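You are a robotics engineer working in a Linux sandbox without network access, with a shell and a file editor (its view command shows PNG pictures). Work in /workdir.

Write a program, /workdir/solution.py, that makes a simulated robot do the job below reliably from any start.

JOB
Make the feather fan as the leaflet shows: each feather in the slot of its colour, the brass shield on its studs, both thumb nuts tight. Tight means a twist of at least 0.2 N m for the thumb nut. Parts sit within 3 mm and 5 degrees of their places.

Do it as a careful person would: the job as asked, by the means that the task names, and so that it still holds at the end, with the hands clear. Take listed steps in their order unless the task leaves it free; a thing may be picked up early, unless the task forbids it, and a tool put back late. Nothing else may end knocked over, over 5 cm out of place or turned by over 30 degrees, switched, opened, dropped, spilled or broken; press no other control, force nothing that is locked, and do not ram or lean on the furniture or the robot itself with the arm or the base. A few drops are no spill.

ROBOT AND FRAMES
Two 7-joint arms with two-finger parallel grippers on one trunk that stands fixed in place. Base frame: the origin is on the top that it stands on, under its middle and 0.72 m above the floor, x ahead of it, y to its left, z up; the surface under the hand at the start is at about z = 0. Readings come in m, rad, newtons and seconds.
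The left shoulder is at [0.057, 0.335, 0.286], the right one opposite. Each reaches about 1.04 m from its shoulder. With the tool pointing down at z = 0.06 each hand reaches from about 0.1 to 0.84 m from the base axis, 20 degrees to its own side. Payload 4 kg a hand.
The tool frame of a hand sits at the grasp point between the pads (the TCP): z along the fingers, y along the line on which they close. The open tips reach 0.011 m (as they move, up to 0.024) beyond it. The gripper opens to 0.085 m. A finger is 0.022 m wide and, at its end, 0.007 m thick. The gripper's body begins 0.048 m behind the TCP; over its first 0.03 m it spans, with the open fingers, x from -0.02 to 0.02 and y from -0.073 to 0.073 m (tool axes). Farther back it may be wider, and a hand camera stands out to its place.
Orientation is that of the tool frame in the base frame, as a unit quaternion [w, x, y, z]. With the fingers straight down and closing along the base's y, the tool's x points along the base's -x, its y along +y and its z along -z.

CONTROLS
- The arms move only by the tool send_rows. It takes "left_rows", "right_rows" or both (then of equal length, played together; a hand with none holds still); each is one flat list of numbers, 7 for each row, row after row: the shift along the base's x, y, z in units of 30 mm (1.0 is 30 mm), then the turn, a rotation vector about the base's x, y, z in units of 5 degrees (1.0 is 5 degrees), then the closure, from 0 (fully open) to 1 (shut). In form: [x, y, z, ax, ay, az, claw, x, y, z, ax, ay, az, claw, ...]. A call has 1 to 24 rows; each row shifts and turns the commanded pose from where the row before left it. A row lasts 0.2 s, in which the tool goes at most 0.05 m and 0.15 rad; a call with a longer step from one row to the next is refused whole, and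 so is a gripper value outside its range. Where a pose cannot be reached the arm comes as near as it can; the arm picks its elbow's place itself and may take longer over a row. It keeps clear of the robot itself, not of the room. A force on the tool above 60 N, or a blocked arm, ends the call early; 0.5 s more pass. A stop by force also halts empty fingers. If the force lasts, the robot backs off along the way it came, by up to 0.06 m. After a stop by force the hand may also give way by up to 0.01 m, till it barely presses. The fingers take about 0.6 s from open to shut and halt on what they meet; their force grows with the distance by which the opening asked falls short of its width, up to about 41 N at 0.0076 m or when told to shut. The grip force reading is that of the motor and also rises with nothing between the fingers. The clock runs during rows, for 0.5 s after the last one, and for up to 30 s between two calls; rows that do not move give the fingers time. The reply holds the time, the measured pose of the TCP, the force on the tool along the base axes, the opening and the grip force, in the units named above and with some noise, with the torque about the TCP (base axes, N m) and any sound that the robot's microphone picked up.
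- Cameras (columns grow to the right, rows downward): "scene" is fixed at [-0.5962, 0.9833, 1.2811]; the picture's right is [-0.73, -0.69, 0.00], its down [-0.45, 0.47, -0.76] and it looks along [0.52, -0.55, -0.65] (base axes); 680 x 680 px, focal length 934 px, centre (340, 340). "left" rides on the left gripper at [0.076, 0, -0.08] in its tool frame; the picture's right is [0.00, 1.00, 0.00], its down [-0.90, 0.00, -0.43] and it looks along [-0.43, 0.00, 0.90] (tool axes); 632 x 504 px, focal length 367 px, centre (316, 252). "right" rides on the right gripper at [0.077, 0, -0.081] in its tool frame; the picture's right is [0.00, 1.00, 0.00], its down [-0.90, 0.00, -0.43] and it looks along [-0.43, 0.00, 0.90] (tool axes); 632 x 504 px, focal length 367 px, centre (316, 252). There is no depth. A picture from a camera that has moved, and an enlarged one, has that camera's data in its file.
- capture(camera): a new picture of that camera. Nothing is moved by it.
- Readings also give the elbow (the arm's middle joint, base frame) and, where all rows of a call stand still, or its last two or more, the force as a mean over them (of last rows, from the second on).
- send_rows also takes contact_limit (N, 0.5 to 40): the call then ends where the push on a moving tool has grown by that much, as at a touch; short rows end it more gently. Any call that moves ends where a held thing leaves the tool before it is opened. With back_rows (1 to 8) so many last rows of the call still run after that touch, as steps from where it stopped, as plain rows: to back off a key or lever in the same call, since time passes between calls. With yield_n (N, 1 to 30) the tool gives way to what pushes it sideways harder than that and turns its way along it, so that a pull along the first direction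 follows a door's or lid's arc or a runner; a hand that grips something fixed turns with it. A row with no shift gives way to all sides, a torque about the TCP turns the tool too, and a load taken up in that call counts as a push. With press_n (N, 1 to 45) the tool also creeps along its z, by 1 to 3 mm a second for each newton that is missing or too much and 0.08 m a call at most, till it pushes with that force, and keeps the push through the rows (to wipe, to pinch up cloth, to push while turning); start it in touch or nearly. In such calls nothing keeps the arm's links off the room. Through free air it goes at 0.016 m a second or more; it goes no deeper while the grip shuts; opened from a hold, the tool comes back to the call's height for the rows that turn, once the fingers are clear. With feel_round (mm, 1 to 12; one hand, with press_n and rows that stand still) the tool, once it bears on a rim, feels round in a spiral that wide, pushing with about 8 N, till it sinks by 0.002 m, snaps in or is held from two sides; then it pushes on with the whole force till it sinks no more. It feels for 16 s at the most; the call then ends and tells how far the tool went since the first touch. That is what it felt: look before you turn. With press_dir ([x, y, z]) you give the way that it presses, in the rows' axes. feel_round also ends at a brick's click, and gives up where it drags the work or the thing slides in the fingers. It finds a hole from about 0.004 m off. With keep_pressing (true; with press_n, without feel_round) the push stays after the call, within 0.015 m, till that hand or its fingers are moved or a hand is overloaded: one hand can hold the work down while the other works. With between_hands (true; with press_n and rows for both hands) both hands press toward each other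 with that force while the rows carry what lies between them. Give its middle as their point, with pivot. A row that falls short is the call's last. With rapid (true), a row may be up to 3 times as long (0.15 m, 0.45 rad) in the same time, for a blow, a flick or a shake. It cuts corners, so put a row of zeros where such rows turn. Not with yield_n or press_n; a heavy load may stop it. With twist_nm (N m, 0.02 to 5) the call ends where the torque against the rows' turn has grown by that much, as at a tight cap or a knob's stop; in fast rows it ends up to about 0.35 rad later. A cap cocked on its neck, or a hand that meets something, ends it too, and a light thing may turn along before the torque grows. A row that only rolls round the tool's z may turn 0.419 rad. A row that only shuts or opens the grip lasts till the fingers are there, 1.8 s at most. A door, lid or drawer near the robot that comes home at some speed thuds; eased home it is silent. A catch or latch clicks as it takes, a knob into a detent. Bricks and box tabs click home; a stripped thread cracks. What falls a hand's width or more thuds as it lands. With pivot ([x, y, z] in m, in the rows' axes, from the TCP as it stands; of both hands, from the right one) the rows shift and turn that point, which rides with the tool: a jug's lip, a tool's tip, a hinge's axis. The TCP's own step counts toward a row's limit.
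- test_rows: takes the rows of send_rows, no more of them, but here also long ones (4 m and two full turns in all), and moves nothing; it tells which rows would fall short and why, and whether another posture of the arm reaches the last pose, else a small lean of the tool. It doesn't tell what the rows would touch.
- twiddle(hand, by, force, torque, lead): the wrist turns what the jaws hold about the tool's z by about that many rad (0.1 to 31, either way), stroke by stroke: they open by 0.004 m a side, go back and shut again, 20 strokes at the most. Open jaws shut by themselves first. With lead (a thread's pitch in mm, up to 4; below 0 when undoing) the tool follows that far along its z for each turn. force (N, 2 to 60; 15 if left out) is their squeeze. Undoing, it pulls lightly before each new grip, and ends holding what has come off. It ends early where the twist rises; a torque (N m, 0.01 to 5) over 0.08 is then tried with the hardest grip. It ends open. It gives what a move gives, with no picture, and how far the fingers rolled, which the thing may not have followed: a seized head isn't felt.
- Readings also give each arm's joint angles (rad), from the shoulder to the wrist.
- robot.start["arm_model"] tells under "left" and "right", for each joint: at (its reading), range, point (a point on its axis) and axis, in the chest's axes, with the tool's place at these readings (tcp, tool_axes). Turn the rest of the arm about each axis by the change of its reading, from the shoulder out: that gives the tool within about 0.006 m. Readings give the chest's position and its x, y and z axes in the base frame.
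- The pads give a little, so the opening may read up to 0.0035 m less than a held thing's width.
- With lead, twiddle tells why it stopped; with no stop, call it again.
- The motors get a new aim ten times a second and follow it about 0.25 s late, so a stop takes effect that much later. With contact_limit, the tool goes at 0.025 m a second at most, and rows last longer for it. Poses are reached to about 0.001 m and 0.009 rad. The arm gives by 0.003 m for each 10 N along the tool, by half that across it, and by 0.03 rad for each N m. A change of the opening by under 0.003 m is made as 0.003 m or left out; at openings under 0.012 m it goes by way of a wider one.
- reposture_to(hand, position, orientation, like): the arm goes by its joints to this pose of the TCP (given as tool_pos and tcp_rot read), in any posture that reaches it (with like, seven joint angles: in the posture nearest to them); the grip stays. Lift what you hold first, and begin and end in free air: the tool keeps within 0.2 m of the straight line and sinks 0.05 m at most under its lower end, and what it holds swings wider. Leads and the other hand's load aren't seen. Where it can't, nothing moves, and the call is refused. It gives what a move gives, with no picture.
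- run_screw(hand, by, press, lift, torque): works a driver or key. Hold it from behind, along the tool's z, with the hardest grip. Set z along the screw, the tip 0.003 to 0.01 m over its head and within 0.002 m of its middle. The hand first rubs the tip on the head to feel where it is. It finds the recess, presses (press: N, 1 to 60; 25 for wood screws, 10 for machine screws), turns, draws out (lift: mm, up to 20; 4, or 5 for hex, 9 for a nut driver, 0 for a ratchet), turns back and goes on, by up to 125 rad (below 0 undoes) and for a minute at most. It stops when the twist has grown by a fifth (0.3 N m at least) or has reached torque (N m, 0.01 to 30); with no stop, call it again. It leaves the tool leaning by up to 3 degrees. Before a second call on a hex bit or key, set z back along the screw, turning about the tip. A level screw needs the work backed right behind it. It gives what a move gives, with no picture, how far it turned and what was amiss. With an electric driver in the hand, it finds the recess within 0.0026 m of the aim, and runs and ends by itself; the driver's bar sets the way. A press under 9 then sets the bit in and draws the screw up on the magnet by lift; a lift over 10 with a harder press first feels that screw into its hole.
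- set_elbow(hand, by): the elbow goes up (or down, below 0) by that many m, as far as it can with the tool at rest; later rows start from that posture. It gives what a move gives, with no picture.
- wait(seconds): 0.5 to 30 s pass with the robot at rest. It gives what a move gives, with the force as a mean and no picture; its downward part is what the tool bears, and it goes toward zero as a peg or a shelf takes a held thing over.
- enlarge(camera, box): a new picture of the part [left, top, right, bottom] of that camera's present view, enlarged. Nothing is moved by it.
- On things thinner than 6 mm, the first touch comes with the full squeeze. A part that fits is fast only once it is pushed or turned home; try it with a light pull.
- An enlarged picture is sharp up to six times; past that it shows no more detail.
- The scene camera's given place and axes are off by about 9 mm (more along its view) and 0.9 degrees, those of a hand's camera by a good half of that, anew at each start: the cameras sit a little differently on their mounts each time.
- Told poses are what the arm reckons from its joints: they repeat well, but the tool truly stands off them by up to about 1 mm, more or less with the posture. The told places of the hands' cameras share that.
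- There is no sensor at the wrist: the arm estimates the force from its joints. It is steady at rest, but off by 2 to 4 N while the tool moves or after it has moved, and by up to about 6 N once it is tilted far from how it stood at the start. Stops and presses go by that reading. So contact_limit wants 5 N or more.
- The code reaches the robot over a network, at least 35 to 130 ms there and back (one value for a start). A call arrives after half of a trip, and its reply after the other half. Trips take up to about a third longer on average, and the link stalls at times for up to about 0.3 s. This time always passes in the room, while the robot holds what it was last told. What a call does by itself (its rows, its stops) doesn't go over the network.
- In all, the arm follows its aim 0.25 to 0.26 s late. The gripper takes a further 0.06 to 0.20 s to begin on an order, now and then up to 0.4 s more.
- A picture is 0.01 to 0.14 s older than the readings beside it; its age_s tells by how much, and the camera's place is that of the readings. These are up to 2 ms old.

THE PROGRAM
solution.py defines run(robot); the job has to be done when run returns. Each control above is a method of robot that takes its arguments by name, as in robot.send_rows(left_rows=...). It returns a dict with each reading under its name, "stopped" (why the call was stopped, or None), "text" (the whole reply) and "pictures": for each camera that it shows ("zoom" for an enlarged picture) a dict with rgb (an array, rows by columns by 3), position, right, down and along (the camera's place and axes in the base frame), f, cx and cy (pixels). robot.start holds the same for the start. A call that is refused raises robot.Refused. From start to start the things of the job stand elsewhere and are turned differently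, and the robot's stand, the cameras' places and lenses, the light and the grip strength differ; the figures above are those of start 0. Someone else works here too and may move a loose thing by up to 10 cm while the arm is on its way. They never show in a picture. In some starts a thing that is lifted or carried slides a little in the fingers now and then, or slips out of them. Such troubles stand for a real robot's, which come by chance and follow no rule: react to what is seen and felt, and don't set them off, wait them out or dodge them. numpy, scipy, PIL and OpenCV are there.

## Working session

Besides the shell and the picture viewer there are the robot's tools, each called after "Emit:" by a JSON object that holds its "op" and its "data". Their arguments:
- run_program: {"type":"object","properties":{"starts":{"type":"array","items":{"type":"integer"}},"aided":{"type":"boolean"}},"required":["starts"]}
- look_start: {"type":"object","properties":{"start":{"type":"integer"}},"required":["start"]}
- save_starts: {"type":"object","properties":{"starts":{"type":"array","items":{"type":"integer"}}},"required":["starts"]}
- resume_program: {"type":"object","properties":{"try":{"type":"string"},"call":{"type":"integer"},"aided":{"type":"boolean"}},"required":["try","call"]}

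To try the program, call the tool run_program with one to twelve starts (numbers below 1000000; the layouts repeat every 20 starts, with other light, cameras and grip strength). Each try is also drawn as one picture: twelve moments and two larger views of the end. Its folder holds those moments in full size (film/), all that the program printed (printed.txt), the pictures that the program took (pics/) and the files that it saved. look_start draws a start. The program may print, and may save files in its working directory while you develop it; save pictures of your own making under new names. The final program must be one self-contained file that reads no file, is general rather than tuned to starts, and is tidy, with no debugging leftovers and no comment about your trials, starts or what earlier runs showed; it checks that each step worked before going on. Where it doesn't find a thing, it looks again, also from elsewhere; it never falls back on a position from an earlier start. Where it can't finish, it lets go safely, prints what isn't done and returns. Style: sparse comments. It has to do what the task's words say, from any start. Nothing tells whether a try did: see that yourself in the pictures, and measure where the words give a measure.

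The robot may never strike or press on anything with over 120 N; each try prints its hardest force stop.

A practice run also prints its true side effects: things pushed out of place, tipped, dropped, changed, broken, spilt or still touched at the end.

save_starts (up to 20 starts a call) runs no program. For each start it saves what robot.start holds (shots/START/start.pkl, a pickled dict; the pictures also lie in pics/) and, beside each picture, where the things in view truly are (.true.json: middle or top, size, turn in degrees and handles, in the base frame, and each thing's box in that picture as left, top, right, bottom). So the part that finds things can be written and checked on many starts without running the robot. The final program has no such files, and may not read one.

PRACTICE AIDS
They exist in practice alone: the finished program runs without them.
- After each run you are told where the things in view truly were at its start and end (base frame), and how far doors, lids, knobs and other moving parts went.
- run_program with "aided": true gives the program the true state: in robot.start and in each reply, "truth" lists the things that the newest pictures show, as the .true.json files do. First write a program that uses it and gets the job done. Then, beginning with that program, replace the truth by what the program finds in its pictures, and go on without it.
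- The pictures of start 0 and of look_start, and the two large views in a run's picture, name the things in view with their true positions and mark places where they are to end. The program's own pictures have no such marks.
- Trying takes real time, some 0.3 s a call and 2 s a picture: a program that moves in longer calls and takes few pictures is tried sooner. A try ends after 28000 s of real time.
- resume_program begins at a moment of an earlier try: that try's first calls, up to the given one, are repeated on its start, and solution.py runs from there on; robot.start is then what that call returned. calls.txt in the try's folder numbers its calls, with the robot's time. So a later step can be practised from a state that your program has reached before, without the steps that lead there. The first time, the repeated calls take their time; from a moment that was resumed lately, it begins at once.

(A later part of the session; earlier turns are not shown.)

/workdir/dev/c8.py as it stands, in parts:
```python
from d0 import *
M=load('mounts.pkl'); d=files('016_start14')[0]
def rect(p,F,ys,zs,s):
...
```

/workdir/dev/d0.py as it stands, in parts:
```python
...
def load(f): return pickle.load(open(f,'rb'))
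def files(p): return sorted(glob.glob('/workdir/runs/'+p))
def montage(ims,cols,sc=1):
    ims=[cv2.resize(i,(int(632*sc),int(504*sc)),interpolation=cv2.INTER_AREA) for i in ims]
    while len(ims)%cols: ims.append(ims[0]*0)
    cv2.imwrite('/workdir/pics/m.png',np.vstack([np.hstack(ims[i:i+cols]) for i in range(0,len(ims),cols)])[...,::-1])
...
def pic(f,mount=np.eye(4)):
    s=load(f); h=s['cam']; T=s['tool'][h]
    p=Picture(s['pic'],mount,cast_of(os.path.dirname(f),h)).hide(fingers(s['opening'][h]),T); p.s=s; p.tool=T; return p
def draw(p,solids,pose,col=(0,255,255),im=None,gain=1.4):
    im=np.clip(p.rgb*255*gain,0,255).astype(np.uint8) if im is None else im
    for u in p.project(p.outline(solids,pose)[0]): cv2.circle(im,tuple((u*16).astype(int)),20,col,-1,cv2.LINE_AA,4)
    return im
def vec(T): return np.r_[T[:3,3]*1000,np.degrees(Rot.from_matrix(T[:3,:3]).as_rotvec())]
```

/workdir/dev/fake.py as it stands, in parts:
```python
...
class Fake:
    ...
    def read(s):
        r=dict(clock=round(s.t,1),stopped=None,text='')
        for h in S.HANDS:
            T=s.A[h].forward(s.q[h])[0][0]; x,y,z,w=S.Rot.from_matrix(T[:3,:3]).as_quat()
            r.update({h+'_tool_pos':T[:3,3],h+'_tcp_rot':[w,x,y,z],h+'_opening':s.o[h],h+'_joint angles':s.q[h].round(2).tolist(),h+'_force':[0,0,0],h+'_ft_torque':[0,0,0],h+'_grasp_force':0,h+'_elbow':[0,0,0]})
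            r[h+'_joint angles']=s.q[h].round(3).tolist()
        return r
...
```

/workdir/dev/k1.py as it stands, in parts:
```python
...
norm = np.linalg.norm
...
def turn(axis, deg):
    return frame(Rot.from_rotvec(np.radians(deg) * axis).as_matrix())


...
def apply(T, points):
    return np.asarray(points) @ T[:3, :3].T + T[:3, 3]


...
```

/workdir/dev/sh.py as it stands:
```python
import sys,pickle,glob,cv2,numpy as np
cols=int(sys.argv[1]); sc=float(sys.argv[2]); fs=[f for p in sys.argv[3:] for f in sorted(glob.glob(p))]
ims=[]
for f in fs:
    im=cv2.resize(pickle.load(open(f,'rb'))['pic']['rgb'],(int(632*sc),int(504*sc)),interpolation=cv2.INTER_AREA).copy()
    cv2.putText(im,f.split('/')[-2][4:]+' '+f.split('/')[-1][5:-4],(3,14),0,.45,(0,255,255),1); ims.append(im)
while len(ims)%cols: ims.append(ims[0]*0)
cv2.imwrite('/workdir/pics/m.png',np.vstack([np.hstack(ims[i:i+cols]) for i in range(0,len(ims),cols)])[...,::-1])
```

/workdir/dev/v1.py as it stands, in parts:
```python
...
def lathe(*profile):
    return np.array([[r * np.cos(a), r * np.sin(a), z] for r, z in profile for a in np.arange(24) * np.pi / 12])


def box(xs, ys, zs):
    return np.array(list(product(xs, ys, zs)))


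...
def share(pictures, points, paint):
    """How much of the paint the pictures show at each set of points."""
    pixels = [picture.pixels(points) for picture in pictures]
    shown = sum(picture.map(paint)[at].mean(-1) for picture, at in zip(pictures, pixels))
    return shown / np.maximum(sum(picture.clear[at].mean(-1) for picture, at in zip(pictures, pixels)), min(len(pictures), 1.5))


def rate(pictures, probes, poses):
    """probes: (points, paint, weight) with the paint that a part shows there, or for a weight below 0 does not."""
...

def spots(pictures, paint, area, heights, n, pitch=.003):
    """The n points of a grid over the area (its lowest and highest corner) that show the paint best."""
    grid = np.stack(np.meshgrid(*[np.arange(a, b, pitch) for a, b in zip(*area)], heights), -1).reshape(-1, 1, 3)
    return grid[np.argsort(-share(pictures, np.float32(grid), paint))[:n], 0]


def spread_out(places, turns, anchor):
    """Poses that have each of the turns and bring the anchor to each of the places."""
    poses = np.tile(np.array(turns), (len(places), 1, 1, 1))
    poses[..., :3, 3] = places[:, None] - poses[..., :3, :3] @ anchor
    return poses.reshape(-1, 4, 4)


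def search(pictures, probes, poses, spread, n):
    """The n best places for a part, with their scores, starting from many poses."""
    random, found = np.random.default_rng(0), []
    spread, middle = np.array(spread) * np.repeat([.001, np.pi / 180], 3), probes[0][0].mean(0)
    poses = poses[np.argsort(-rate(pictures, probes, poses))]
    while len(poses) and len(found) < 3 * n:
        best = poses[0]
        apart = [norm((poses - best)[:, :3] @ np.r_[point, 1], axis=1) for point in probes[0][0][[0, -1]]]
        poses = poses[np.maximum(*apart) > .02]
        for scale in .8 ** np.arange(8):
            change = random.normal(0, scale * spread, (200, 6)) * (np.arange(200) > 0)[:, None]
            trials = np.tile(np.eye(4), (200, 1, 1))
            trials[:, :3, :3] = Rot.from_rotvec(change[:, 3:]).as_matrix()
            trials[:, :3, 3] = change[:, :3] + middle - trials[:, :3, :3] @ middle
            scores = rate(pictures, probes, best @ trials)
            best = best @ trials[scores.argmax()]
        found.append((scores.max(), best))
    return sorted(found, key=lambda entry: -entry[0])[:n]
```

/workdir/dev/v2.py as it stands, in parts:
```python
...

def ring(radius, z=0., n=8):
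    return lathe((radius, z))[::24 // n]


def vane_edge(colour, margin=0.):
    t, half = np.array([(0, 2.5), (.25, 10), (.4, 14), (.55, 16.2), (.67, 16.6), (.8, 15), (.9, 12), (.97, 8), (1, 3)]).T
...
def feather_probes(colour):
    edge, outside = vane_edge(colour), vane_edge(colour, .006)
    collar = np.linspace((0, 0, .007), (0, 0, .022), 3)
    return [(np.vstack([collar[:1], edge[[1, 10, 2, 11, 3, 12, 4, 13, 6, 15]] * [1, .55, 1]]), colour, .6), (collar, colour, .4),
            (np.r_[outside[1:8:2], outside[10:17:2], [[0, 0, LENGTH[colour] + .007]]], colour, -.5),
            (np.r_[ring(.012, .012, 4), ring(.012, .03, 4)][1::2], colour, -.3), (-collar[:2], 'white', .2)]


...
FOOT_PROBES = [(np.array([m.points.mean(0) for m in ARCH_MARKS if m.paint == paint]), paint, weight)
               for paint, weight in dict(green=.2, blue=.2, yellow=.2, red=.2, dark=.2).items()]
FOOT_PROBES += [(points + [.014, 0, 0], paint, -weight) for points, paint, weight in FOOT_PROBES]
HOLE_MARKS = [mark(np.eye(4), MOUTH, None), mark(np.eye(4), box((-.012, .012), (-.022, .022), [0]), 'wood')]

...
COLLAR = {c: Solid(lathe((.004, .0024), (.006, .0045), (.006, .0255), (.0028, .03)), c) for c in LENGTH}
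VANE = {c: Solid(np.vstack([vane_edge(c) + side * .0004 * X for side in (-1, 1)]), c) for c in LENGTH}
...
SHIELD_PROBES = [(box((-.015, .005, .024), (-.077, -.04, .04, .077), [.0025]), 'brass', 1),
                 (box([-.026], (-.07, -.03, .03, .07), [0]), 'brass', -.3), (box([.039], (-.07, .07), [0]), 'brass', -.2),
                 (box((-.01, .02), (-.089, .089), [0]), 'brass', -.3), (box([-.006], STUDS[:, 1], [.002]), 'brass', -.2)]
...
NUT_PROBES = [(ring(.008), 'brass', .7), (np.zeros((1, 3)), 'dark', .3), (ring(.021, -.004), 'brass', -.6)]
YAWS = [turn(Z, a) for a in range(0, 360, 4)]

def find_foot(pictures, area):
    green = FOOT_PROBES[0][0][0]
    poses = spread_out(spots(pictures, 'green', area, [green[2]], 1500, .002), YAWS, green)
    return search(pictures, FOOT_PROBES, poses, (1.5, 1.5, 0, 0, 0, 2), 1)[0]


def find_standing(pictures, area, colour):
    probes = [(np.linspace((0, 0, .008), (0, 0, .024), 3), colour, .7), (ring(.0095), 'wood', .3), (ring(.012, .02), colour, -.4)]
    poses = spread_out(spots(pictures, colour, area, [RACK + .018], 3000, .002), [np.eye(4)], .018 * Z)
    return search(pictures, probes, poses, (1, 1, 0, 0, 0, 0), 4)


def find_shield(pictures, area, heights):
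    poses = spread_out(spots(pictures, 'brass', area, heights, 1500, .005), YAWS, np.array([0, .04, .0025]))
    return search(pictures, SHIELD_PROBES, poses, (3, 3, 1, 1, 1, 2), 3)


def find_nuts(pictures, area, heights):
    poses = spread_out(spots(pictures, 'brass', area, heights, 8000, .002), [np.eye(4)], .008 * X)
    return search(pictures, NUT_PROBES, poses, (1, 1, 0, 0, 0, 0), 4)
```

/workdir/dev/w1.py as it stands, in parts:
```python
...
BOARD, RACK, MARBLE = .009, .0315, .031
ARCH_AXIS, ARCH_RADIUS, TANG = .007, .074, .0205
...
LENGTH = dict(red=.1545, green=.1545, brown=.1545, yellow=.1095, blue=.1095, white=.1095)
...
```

View /workdir/pics/m.png

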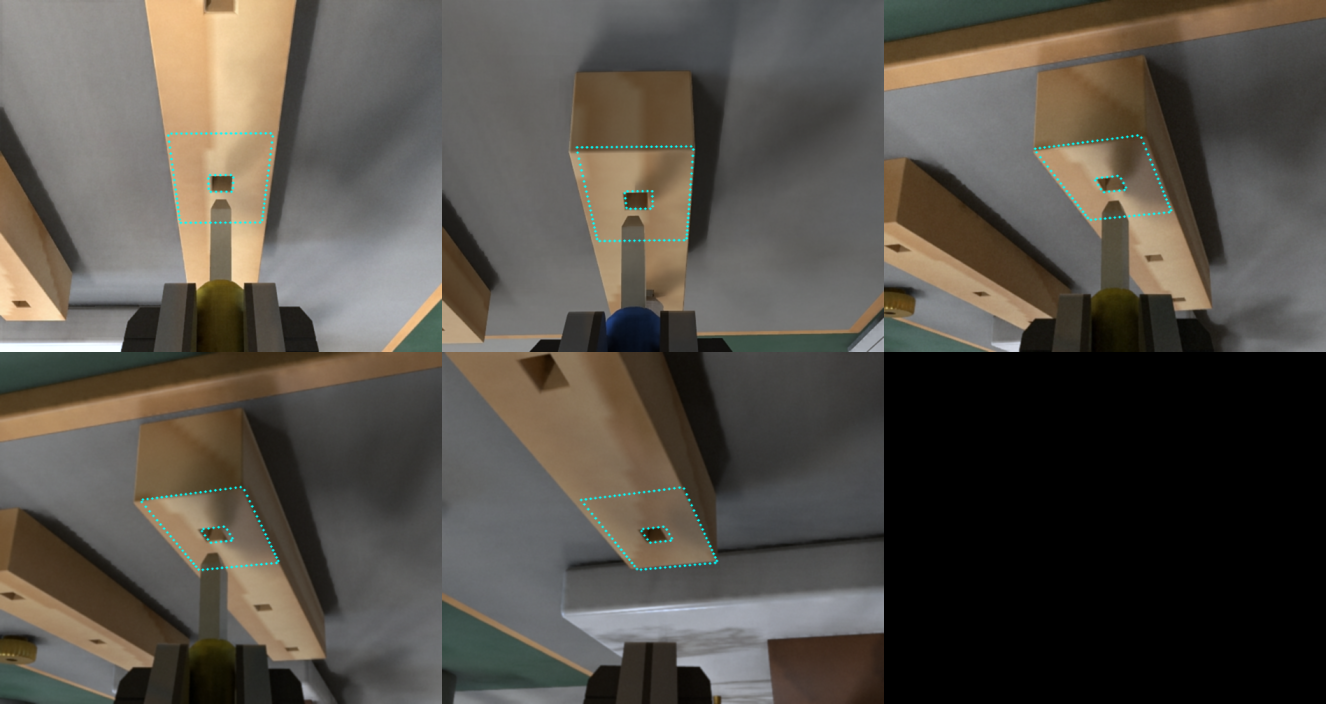

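```bash
cd /workdir/dev; python - <<'E'
s=open('v1.py').read()
s=s.replace('''def spots(pictures, paint, area, heights, n, pitch=.003):
    """The n points of a grid over the area (its lowest and highest corner) that show the paint best."""
    grid = np.stack(np.meshgrid(*[np.arange(a, b, pitch) for a, b in zip(*area)], heights), -1).reshape(-1, 1, 3)
    return grid[np.argsort(-share(pictures, np.float32(grid), paint))[:n], 0]
''','''def spots(pictures, paint, size, area, heights, n, pitch):
    """The n points of a grid over the area (two corners) that show a patch of the paint, no larger than size."""
    grid = np.stack(np.meshgrid(*[np.arange(a, b, pitch) for a, b in zip(*area)], heights), -1).reshape(-1, 1, 3)
    score = share(pictures, np.float32(grid), paint)
    grid, score = grid[score > .2], score[score > .2]
    return grid[np.argsort(share(pictures, np.float32(grid + ring(size)), paint) - score)[:n], 0]
''')
s=s.replace('''def box(xs, ys, zs):''','''def ring(radius, z=0., n=8):
    return lathe((radius, z))[::24 // n]


def box(xs, ys, zs):''')
s=s.replace('''    poses = poses[np.argsort(-rate(pictures, probes, poses))]
    while len(poses) and len(found) < 3 * n:
        best = poses[0]
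        apart = [norm((poses - best)[:, :3] @ np.r_[point, 1], axis=1) for point in probes[0][0][[0, -1]]]
        poses = poses[np.maximum(*apart) > .02]
''','''    ends = np.c_[probes[0][0][[0, -1]], np.ones(2)].T
    apart = lambda a, b: norm((a - b)[..., :3, :] @ ends, axis=-2).max(-1) > .015
    poses = poses[np.argsort(-rate(pictures, probes, poses))]
    while len(poses) and len(found) < 2 * n + 4:
        best, poses = poses[0], poses[apart(poses, poses[0])]
''')
s=s.replace('''    return sorted(found, key=lambda entry: -entry[0])[:n]''','''    found.sort(key=lambda entry: -entry[0])
    return [(score, T) for i, (score, T) in enumerate(found) if all(apart(T, better) for _, better in found[:i])][:n]''')
open('v1.py','w').write(s)
s=open('v2.py').read()
s=s.replace('''def ring(radius, z=0., n=8):
    return lathe((radius, z))[::24 // n]


''','')
s=s.replace("box((-.012, .012), (-.022, .022), [0]), 'wood')]","box((-.0128, .0128), (-.021, .021), [0]), 'wood')]")
s=s[:s.index('def find_foot')]+'''def find_foot(pictures, area):
    blue = FOOT_PROBES[1][0][0]
    poses = spread_out(spots(pictures, 'blue', .008, area, [blue[2]], 600, .002), YAWS, blue)
    return search(pictures, FOOT_PROBES, poses, (1.5, 1.5, 0, 0, 0, 2), 1)


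def find_standing(pictures, area, colour):
    probes = [(np.linspace((0, 0, .008), (0, 0, .024), 3), colour, .7), (ring(.0095), 'wood', .3), (ring(.012, .02), colour, -.4)]
    poses = spread_out(spots(pictures, colour, .012, area, [RACK + .018], 3000, .002), [np.eye(4)], .018 * Z)
    return search(pictures, probes, poses, (1, 1, 0, 0, 0, 0), 4)


def find_feather(pictures, area, colour):
    turns = [yaw @ turn(Y, lean) for yaw in YAWS[::2] for lean in (55, 75, 90, 110)]
    places = spots(pictures, colour, .025, area, BOARD + np.array([.003, .025, .05, .08]), 600, .005)
    poses = spread_out(places, turns, .65 * LENGTH[colour] * Z)
    return search(pictures, feather_probes(colour), poses[poses[:, 2, 3] > 0], (3, 3, 4, 3, 4, 10), 4)


def find_shield(pictures, area, heights):
    poses = spread_out(spots(pictures, 'brass', .04, area, heights, 1500, .005), YAWS, np.array([0, .04, .0025]))
    return search(pictures, SHIELD_PROBES, poses, (3, 3, 1, 1, 1, 2), 3)


def find_nuts(pictures, area, heights):
    poses = spread_out(spots(pictures, 'brass', .022, area, heights, 4000, .002), [np.eye(4)], .008 * X)
    return search(pictures, NUT_PROBES, poses, (1, 1, 0, 0, 0, 0), 4)
'''
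open('v2.py','w').write(s)
E
cat > c11.py <<'E'
from d0 import *
M=load('mounts.pkl'); ims=[]; cols=['brown','green','green','brown','red','red']
for d in files('017_*')[int(sys.argv[1]):int(sys.argv[2])]:
    k=d.replace('017','016')
    if (k,'left') not in M: continue
    for n,(a,b) in enumerate(zip(sorted(glob.glob(d+'/shot_*lying.pkl')),sorted(glob.glob(d+'/shot_*lying_r.pkl')))):
        ps=[pic(a,M[k,'left']),pic(b,M[k,'right'])]; c=cols[n]; t=time.time()
        res=find_feather(ps,[(.1,-.4),(.55,.2)],c); t=time.time()-t
        ts={tuple(x['centre']) for p in ps for x in p.s['truth'] if x['name']==c+' feather' and x['tilt']>20}
        out=[]
        for s,F in res:
            m=apply(F,[0,0,(LENGTH[c]-TANG)/2]); e=min([norm(m-x) for x in ts]+[.999]); out.append('%.2f/%d'%(s,e*1000))
        print(d[-7:],c,len(ts),out,'%.1f'%t)
        im=None
        for s,F in res[:1+(n in(2,3,5))]: im=draw(ps[0],[VANE[c],COLLAR[c]],F,im=im,gain=1.1)
        if n in (3,5): ims.append(im)
montage(ims,4,.65)
E
python c11.py 0 4; python - <<'E'
from d0 import *
area=[(.1,-.6),(.6,.6)]
for d in files('01[56]_*'):
    fs=sorted(glob.glob(d+'/shot_*survey*'))
    if len(fs)<4: continue
    t=time.time(); print(d[-11:],[('%.2f'%s,vec(F).round()[[0,1,5]].tolist()) for f in (fs[1],fs[3]) for s,F in find_foot([pic(f)],area)],'%.1f'%(time.time()-t))
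E
```

```text
_start1 brown 1 ['0.74/1', '0.57/6', '0.51/16', '0.50/27'] 0.9
_start1 green 1 ['0.63/3', '0.62/29', '0.62/8', '0.51/16'] 0.3
_start1 green 2 ['0.92/1', '0.82/16', '0.70/26', '0.69/33'] 0.8
_start1 brown 2 ['0.81/3', '0.74/1', '0.58/7', '0.57/27'] 0.8
_start1 red 1 ['1.09/2', '0.78/11', '0.70/28', '0.69/100'] 0.8
_start1 red 2 ['1.17/3', '1.10/2', '0.97/10', '0.90/5'] 0.8
/015_start1 [('0.47', [540.0, -284.0, -15.0]), ('0.67', [311.0, 84.0, 0.0])] 1.0
/015_start4 [('0.47', [553.0, -274.0, -10.0]), ('0.71', [316.0, 84.0, 0.0])] 1.0
/015_start5 [('0.50', [543.0, -271.0, -10.0]), ('0.68', [312.0, 88.0, 0.0])] 1.0
/015_start6 [('0.48', [560.0, -276.0, -9.0]), ('0.62', [320.0, 71.0, 1.0])] 1.0
/016_start1 [('0.45', [539.0, -284.0, -15.0]), ('0.68', [310.0, 84.0, -0.0])] 1.0
016_start13 [('0.43', [560.0, -278.0, -11.0]), ('0.70', [312.0, 83.0, -0.0])] 1.0
016_start14 [('0.48', [552.0, -261.0, -9.0]), ('0.65', [308.0, 87.0, -0.0])] 1.0
/016_start4 [('0.47', [558.0, -272.0, -10.0]), ('0.73', [316.0, 84.0, -0.0])] 1.0
/016_start5 [('0.49', [544.0, -271.0, -9.0]), ('0.70', [312.0, 88.0, 0.0])] 1.0
/016_start8 [('0.51', [550.0, -277.0, -10.0]), ('0.72', [303.0, 91.0, 1.0])] 1.0
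/016_start9 [('0.51', [568.0, -279.0, -8.0]), ('0.67', [313.0, 76.0, -1.0])] 1.0
```

```bash
cd /workdir/dev; python c11.py 4 10
```

```text
start14 brown 1 ['0.82/1', '0.62/17', '0.59/29', '0.53/13'] 0.9
start14 green 1 ['0.82/1', '0.65/36', '0.65/26', '0.62/26'] 0.7
start14 green 2 ['0.84/3', '0.78/9', '0.78/2', '0.64/9'] 0.9
start14 brown 2 ['0.86/4', '0.81/12', '0.79/14', '0.59/42'] 0.9
start14 red 1 ['1.11/2', '0.83/32', '0.77/66', '0.68/62'] 0.9
start14 red 2 ['1.18/2', '1.12/5', '0.85/33'] 0.8
_start4 brown 1 ['0.86/1', '0.83/10', '0.65/64', '0.53/64'] 0.8
_start4 green 1 ['0.80/4', '0.69/19', '0.61/44', '0.56/42'] 0.5
_start4 green 2 ['0.83/3', '0.79/2', '0.68/20', '0.61/112'] 0.9
_start4 brown 2 ['0.89/6', '0.86/2', '0.78/11', '0.64/61'] 0.8
_start4 red 1 ['1.11/5', '0.77/30', '0.72/19', '0.72/23'] 0.9
_start4 red 2 ['1.16/7', '1.11/3', '1.07/6', '0.85/49'] 0.9
_start5 brown 1 ['0.97/4', '0.75/33', '0.65/30', '0.63/40'] 1.1
_start5 green 1 ['0.70/3', '0.58/47', '0.57/57', '0.56/31'] 0.6
_start5 green 2 ['0.80/3', '0.71/12', '0.62/3', '0.58/13'] 0.9
_start5 brown 2 ['0.65/3', '0.63/3', '0.58/14', '0.55/113'] 0.9
_start5 red 1 ['1.00/3', '0.83/8', '0.76/26', '0.73/35'] 0.9
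_start5 red 2 ['0.98/1', '0.85/4', '0.76/12', '0.74/10'] 0.9
_start8 brown 1 ['1.03/6', '0.91/11', '0.72/32', '0.70/72'] 0.9
_start8 green 1 ['0.74/3', '0.56/14', '0.56/6', '0.51/17'] 0.6
_start8 green 2 ['0.72/4', '0.71/2', '0.57/65', '0.51/83'] 0.9
_start8 brown 2 ['1.03/3', '1.01/4', '0.72/30', '0.67/17'] 0.8
_start8 red 1 ['1.07/2', '0.90/28', '0.77/60', '0.74/15'] 0.8
_start8 red 2 ['1.08/2', '1.07/3', '0.99/11', '0.89/27'] 0.8
_start9 brown 1 ['0.83/7', '0.67/34', '0.59/22', '0.56/32'] 0.8
_start9 green 1 ['0.87/3', '0.76/30', '0.64/22', '0.57/35'] 0.6
_start9 green 2 ['0.88/3', '0.77/29', '0.65/23', '0.57/13'] 0.8
_start9 brown 2 ['0.85/7', '0.84/9', '0.65/33', '0.57/13'] 0.8
_start9 red 1 ['1.18/2', '1.07/16', '0.91/62', '0.90/22'] 0.9
_start9 red 2 ['1.18/1', '1.03/21', '0.92/62', '0.89/20'] 0.8
```

View /workdir/pics/m.png

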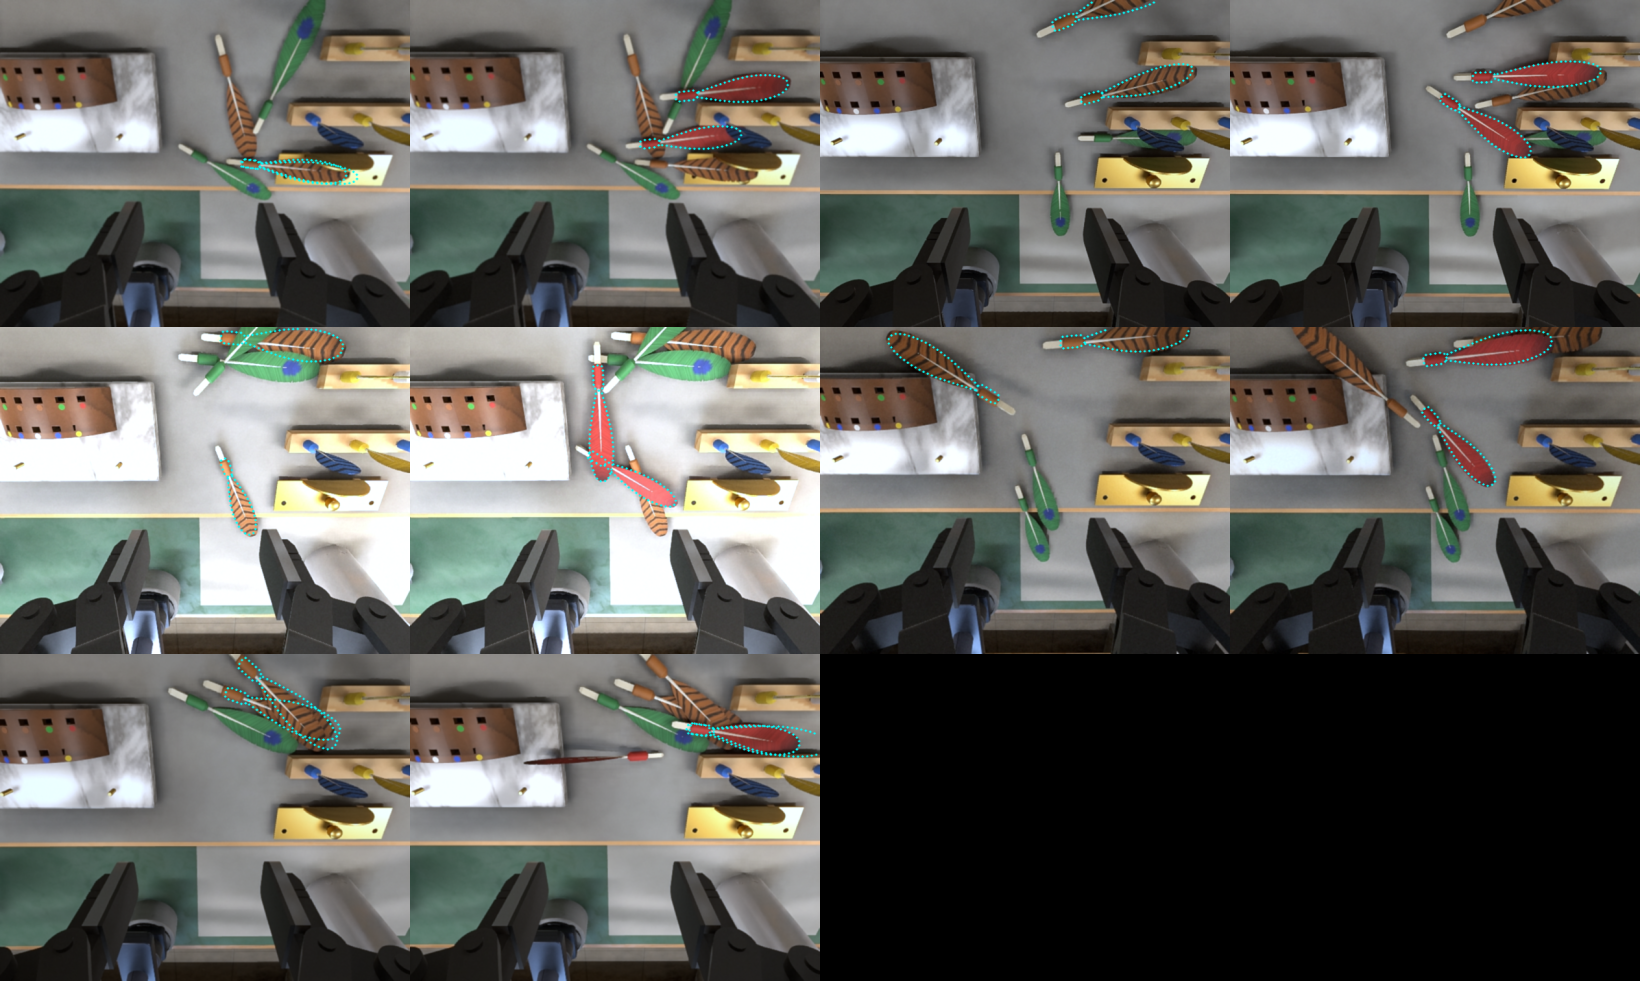

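```bash
cd /workdir/dev; ls ../runs/016_start13/ | grep -E "shield|nut" | head -24 | tr '\n' ' '; python sh.py 4 .6 '../runs/016_start13/shot_*shield_off.pkl' '../runs/016_start13/shot_*shield_near.pkl' '../runs/016_start13/shot_*shield_lift.pkl' '../runs/016_start13/shot_*shield_off2.pkl' '../runs/016_start13/shot_*shield_hover.pkl' '../runs/016_start13/shot_*shield_done.pkl' '../runs/016_start13/shot_*nut_near.pkl' '../runs/016_start13/shot_*nut_off2.pkl' '../runs/016_start13/shot_*nut_hover.pkl' '../runs/016_start13/shot_*nut_done.pkl' '../runs/016_start13/shot_*nut_end.pkl'
```

```text
Traceback (most recent call last):
  File "/workdir/dev/sh.py", line 8, in <module>
    cv2.imwrite('/workdir/pics/m.png',np.vstack([np.hstack(ims[i:i+cols]) for i in range(0,len(ims),cols)])[...,::-1])
                                      ~~~~~~~~~^^^^^^^^^^^^^^^^^^^^^^^^^^^^^^^^^^^^^^^^^^^^^^^^^^^^^^^^^^^^
ValueError: need at least one array to concatenate
```

```bash
cd /workdir/dev; ls ../runs/*/*nut_end.pkl ../runs/*/*shield_hover.pkl; d=$(dirname $(ls ../runs/*/*nut_end.pkl | tail -1)); python sh.py 4 .6 $d/'shot_*shield_off.pkl' $d/'shot_*shield_near.pkl' $d/'shot_*shield_lift.pkl' $d/'shot_*shield_off2.pkl' $d/'shot_*shield_hover.pkl' $d/'shot_*shield_done.pkl' $d/'shot_*nut_near.pkl' $d/'shot_*nut_off2.pkl' $d/'shot_*nut_hover.pkl' $d/'shot_*nut_done.pkl' $d/'shot_*nut_end.pkl'
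```

```text
../runs/014_start3/shot_005_shield_hover.pkl
../runs/016_start14/shot_108_shield_hover.pkl
../runs/016_start14/shot_131_nut_end.pkl
../runs/016_start14/shot_151_nut_end.pkl
```

View /workdir/pics/m.png

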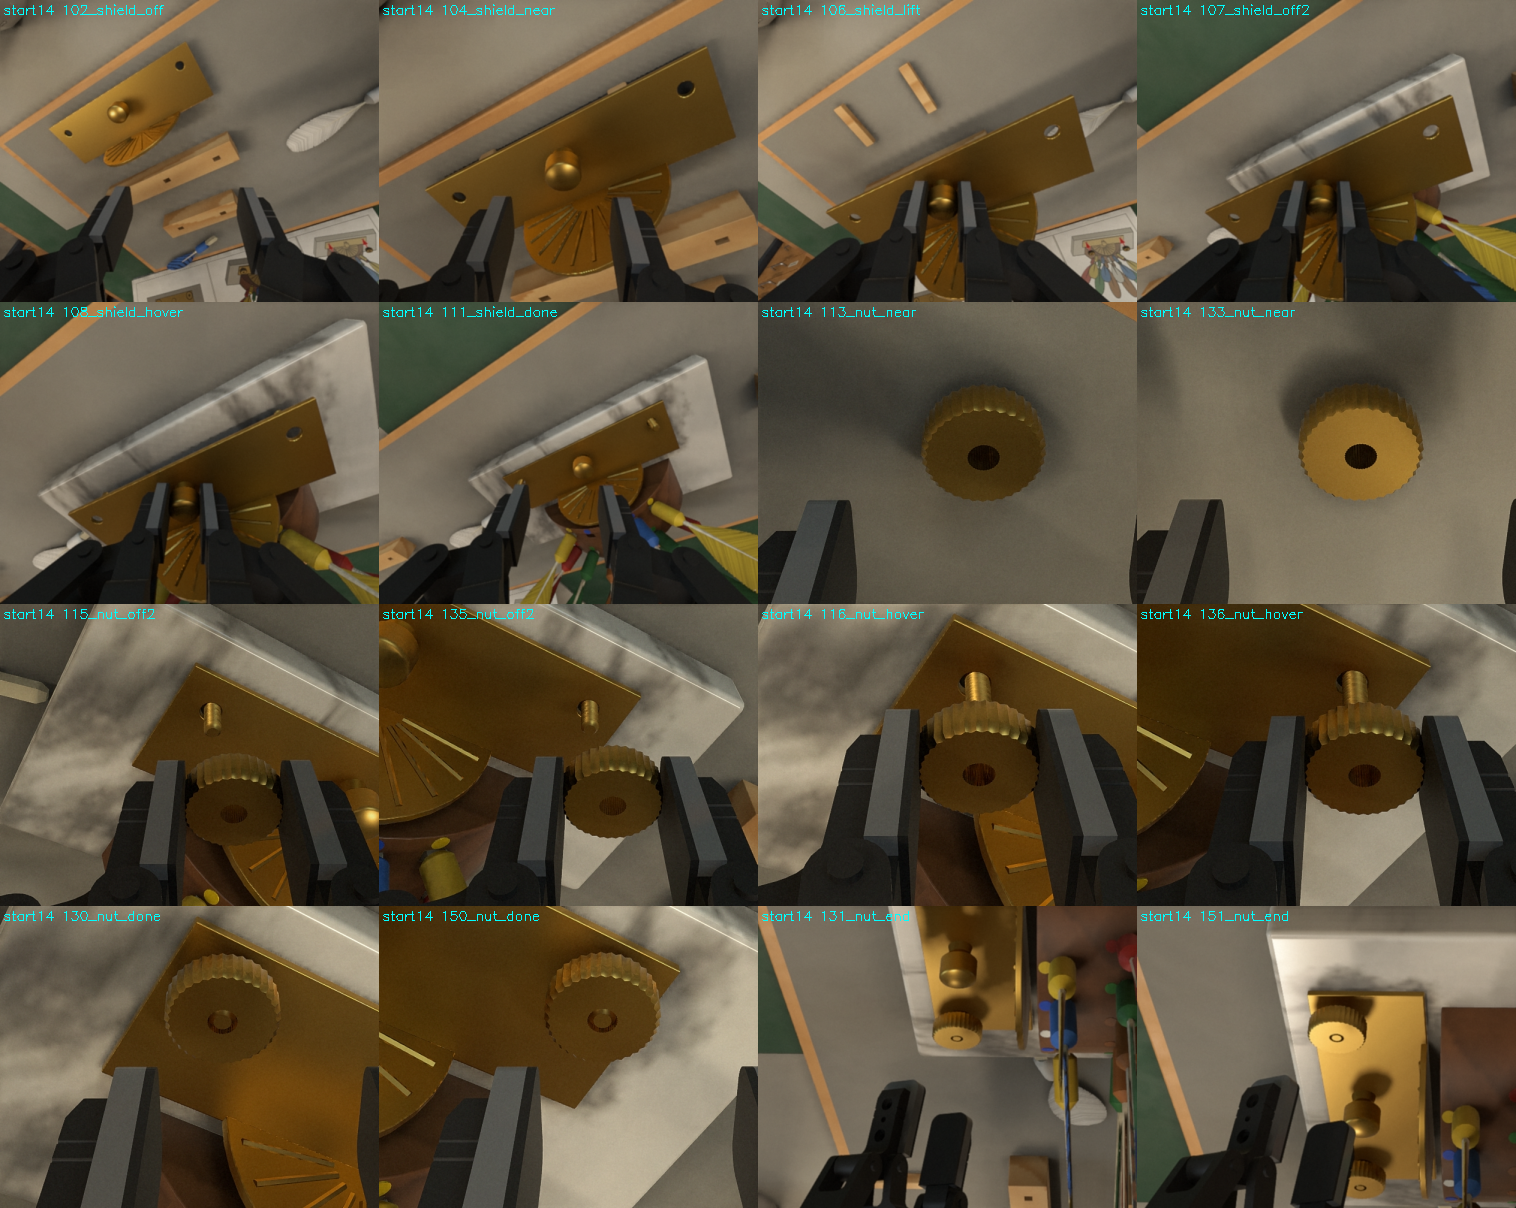

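```bash
cd /workdir; grep -E "stroke (2[5-9]|3[0-9])|hard|tight|still|free|felt|first" runs/016_start14/printed.txt | sed -E 's/p \[[^]]*\]//; s/array//g; s/ +/ /g' | cut -c1-200 | tail -42; grep -h -m3 -i "feel\|sank\|sinks" runs/016_start14/printed.txt | cut -c1-400; grep -h refused runs/01[56]_*/printed.txt | cut -c1-330 | head -6
```

```text
 still t 1020.2 F [0.4, 0.6, 1.2] M [-0.59, -0.05, 0.39] open 0.026 44.1 
 free t 1022.6 F [0.8, 0.0, 1.2] M [-0.54, 0.02, 0.33] open 0.0348 0.0 
 hard t 1025.7 F [0.2, 0.7, 1.3] M [-0.58, -0.07, 0.34] open 0.026 43.7 
 tight t 1026.8 err [ 0.2788 -0.2438 -0.3436] [-0.1 0.1 -0.8] F [0.3, 0.5, 1.6] M [-0.65, 0.01, 0.32] open 0.026 43.6 stopped in row 3 (right hand): the torque grew by the amount asked; th
 still t 1028.0 F [0.6, -1.0, 1.6] M [-0.34, 0.22, 0.27] open 0.026 43.6 
 free t 1030.3 F [0.8, -0.2, 1.4] M [-0.47, 0.12, 0.37] open 0.0348 0.1 
 felt t 1055.9 err [-0.4279 -0.4995 -6.3762] [-0.5 -1. 0.2] F [0.4, 0.1, 1.3] M [-0.46, -0.02, 0.32] open 0.026 43.9 stopped in row 2 (right hand): it sank and bears again, or is held fro
 first t 1060.7 F [1.2, 1.1, 1.0] M [-0.42, 0.32, 0.26] open 0.026 42.8 
 still t 1069.8 F [0.3, -0.6, 1.9] M [-0.08, 0.02, 0.39] open 0.0248 42.7 
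 still t 1114.3 F [-0.2, 0.0, 0.2] M [-0.27, 0.04, 0.48] open 0.0253 20.7 
 stroke 25 t 1220.8 err [ 0.0896 -0.1588 0.1872] [ 0.1 0.3 -0.4] F [1.1, 0.1, 0.8] M [-0.37, -0.02, 0.19] open 0.0248 18.6 
 stroke 26 t 1227.8 err [ 0.4896 -0.4588 -0.4128] [-0.2 0.6 0. ] F [-1.6, -0.2, 0.8] M [-0.51, -0.04, 0.5] open 0.0248 19.1 stopped in row 11 (right hand): the torque grew by the amount asked; t
 still t 1229.0 F [-0.6, -0.2, 0.8] M [-0.46, -0.02, 0.51] open 0.0248 19.0 
 stroke 27 t 1235.1 err [ 0.0896 -0.4588 -0.4128] [ 0. 0.3 -0.1] F [0.5, -1.0, 1.7] M [-0.22, -0.21, 0.28] open 0.0248 19.7 
 stroke 28 t 1241.1 err [-0.1104 0.0412 -0.0128] [-0.2 0.1 0.6] F [1.2, -0.5, 1.0] M [-0.31, 0.22, 0.45] open 0.0253 20.3 
 stroke 29 t 1247.8 err [-0.1104 0.1412 0.1872] [-0.3 0.3 -0.1] F [-0.6, 0.0, 0.6] M [-0.5, -0.26, 0.55] open 0.0253 16.8 
 stroke 30 t 1252.1 err [-0.0104 -3.9588 -0.3128] [-1.2 0.5 74.8] F [-1.5, 0.3, 0.2] M [-0.36, -0.14, 0.25] open 0.0248 20.9 stopped in row 3 (right hand): the torque grew by the amount asked; th
 still t 1253.3 F [-1.4, 0.0, 0.4] M [-0.42, -0.08, 0.28] open 0.0248 20.9 
 stroke 31 t 1259.7 err [-1.1104 -1.1588 -0.2128] [-0.6 0.4 24.7] F [-0.6, -0.7, 1.6] M [-0.2, 0.14, 0.41] open 0.026 21.0 stopped in row 9 (right hand): the torque grew by the amount asked; th
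 still t 1260.9 F [-0.1, -0.3, 1.4] M [-0.28, 0.15, 0.4] open 0.026 20.2 
 stroke 32 t 1264.8 err [ 0.0896 -3.6588 0.2872] [-1.6 1. 73.2] F [0.5, -1.4, 0.7] M [-0.18, 0.36, 0.54] open 0.0248 15.3 stopped in row 4 (right hand): the torque grew by the amount asked; th
 still t 1266.0 F [0.6, -1.0, 1.0] M [-0.09, 0.37, 0.52] open 0.0248 20.9 
 stroke 33 t 1271.7 err [-0.7104 -1.3588 -0.2128] [-0.3 -0. 23.6] F [0.1, -1.1, 0.9] M [-0.2, -0.11, 0.15] open 0.026 20.8 stopped in row 9 (right hand): the torque grew by the amount asked; th
 still t 1272.9 F [0.6, -1.3, 1.3] M [-0.3, -0.08, 0.23] open 0.026 20.5 
 stroke 34 t 1279.2 err [-0.0104 -0.3588 0.1872] [-0.4 -0.1 0.3] F [-1.1, -2.0, 1.3] M [-0.46, 0.08, 0.64] open 0.0248 18.2 
 stroke 35 t 1284.5 err [-0.7104 -2.0588 -0.0128] [-0.9 0.2 36.7] F [-1.4, -0.3, 1.3] M [-0.41, -0.15, 0.15] open 0.0248 17.9 stopped in row 7 (right hand): the torque grew by the amount asked; th
 still t 1285.7 F [-2.0, 0.1, 1.6] M [-0.47, -0.1, 0.16] open 0.0248 18.3 
 stroke 36 t 1292.5 err [ 0.1896 -0.0588 0.1872] [-0.4 0.6 0.4] F [-2.7, -2.2, 1.3] M [-0.4, -0.21, 0.47] open 0.0248 21.0 
 stroke 37 t 1299.5 err [-0.2104 0.0412 -0.1128] [-0.2 0.4 0.1] F [-1.4, -1.5, 2.1] M [-0.51, -0.08, 0.3] open 0.0248 20.2 
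 stroke 38 t 1305.9 err [ 0.2896 -0.4588 -0.0128] [-0.2 0.3 0.2] F [-0.6, -2.3, 2.0] M [-0.28, 0.06, 0.39] open 0.0248 17.7 
 stroke 39 t 1310.0 err [ 0.3896 -3.4588 -0.0128] [-1. 0.7 70.8] F [1.9, 0.7, 0.8] M [-0.54, 0.07, 0.12] open 0.0248 18.0 stopped in row 4 (right hand): the torque grew by the amount asked; th
 still t 1311.2 F [0.5, 0.2, 0.9] M [-0.68, 0.06, 0.14] open 0.0248 17.8 
 still t 1330.2 F [1.4, -0.4, 1.2] M [-0.42, 0.08, 0.1] open 0.026 21.5 
 still t 1335.2 F [1.5, 0.0, 0.4] M [-0.24, -0.12, 0.25] open 0.0253 18.8 
 hard t 1346.2 F [-0.3, -0.9, -0.1] M [-0.36, -0.04, 0.23] open 0.0255 44.2 
 tight t 1349.4 err [-1.0212 0.0562 -0.1457] [ 0.3 0.1 -10.8] F [0.6, 0.8, 0.2] M [-0.39, 0.18, 0.28] open 0.0248 44.1 stopped in row 13 (right hand): the torque grew by the amount asked; t
 still t 1350.6 F [1.6, 0.5, 0.4] M [-0.52, 0.29, 0.23] open 0.0248 43.3 
 free t 1352.9 F [1.4, 0.3, 0.2] M [-0.45, 0.23, 0.26] open 0.0335 0.0 
 hard t 1356.3 F [0.5, 0.1, 1.4] M [-0.34, 0.18, 0.18] open 0.0255 43.3 
 tight t 1360.1 err [-0.6212 -0.0438 0.1543] [ 0.4 -0.2 -8.9] F [-0.2, -0.1, 0.1] M [-0.16, 0.14, 0.43] open 0.0248 43.6 stopped in row 10 (right hand): the torque grew by the amount asked; t
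 still t 1361.4 F [0.5, 0.1, 0.3] M [-0.44, 0.11, 0.43] open 0.0248 43.3 
 free t 1363.6 F [0.5, 0.2, -0.1] M [-0.35, 0.06, 0.56] open 0.0335 0.0 
  felt t 717.5 p [0.2687 0.0144 0.0683] err [-0.5279 -0.9995 -6.9762] [ 0.7 -0.1  0.1] F [0.6, 0.8, 0.1] M [-0.58, 0.05, 0.08] open 0.0248 43.6 stopped in row 2 (right hand): it sank and bears again, or is held fro
  felt t 1055.9 p [0.2688 0.1509 0.0689] err [-0.4279 -0.4995 -6.3762] [-0.5 -1.   0.2] F [0.4, 0.1, 1.3] M [-0.46, -0.02, 0.32] open 0.026 43.9 stopped in row 2 (right hand): it sank and bears again, or is held fro
refused it found no way there; nothing moved [-0.405  0.407  0.274  1.733 -1.574  0.075 -0.241] [-0.03  0.17 -0.31  1.82 -2.04 -0.51 -0.09]
refused it found no way there; nothing moved [-0.405  0.407  0.274  1.733 -1.574  0.075 -0.241] [-0.02  0.13 -0.39  1.7  -2.38 -0.78 -0.05]
refused it found no way there; nothing moved [-0.405  0.407  0.274  1.733 -1.574  0.075 -0.241] [-0.07  0.21 -0.27  1.27 -2.11 -0.57 -0.46]
refused it found no way there; nothing moved [-0.276 -0.12  -0.244  1.977 -1.457  0.065 -0.321] [ 0.42  0.45 -0.71  1.88 -2.57 -0.88 -0.05]
refused it found no way there; nothing moved [-0.276 -0.12  -0.244  1.977 -1.457  0.065 -0.321] [ 0.32  0.51 -0.88  1.88 -2.46 -0.94 -0.15]
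refused it found no way there; nothing moved [-0.276 -0.12  -0.244  1.977 -1.457  0.065 -0.321] [ 0.23  0.58 -1.05  1.88 -2.35 -1.01 -0.26]
```

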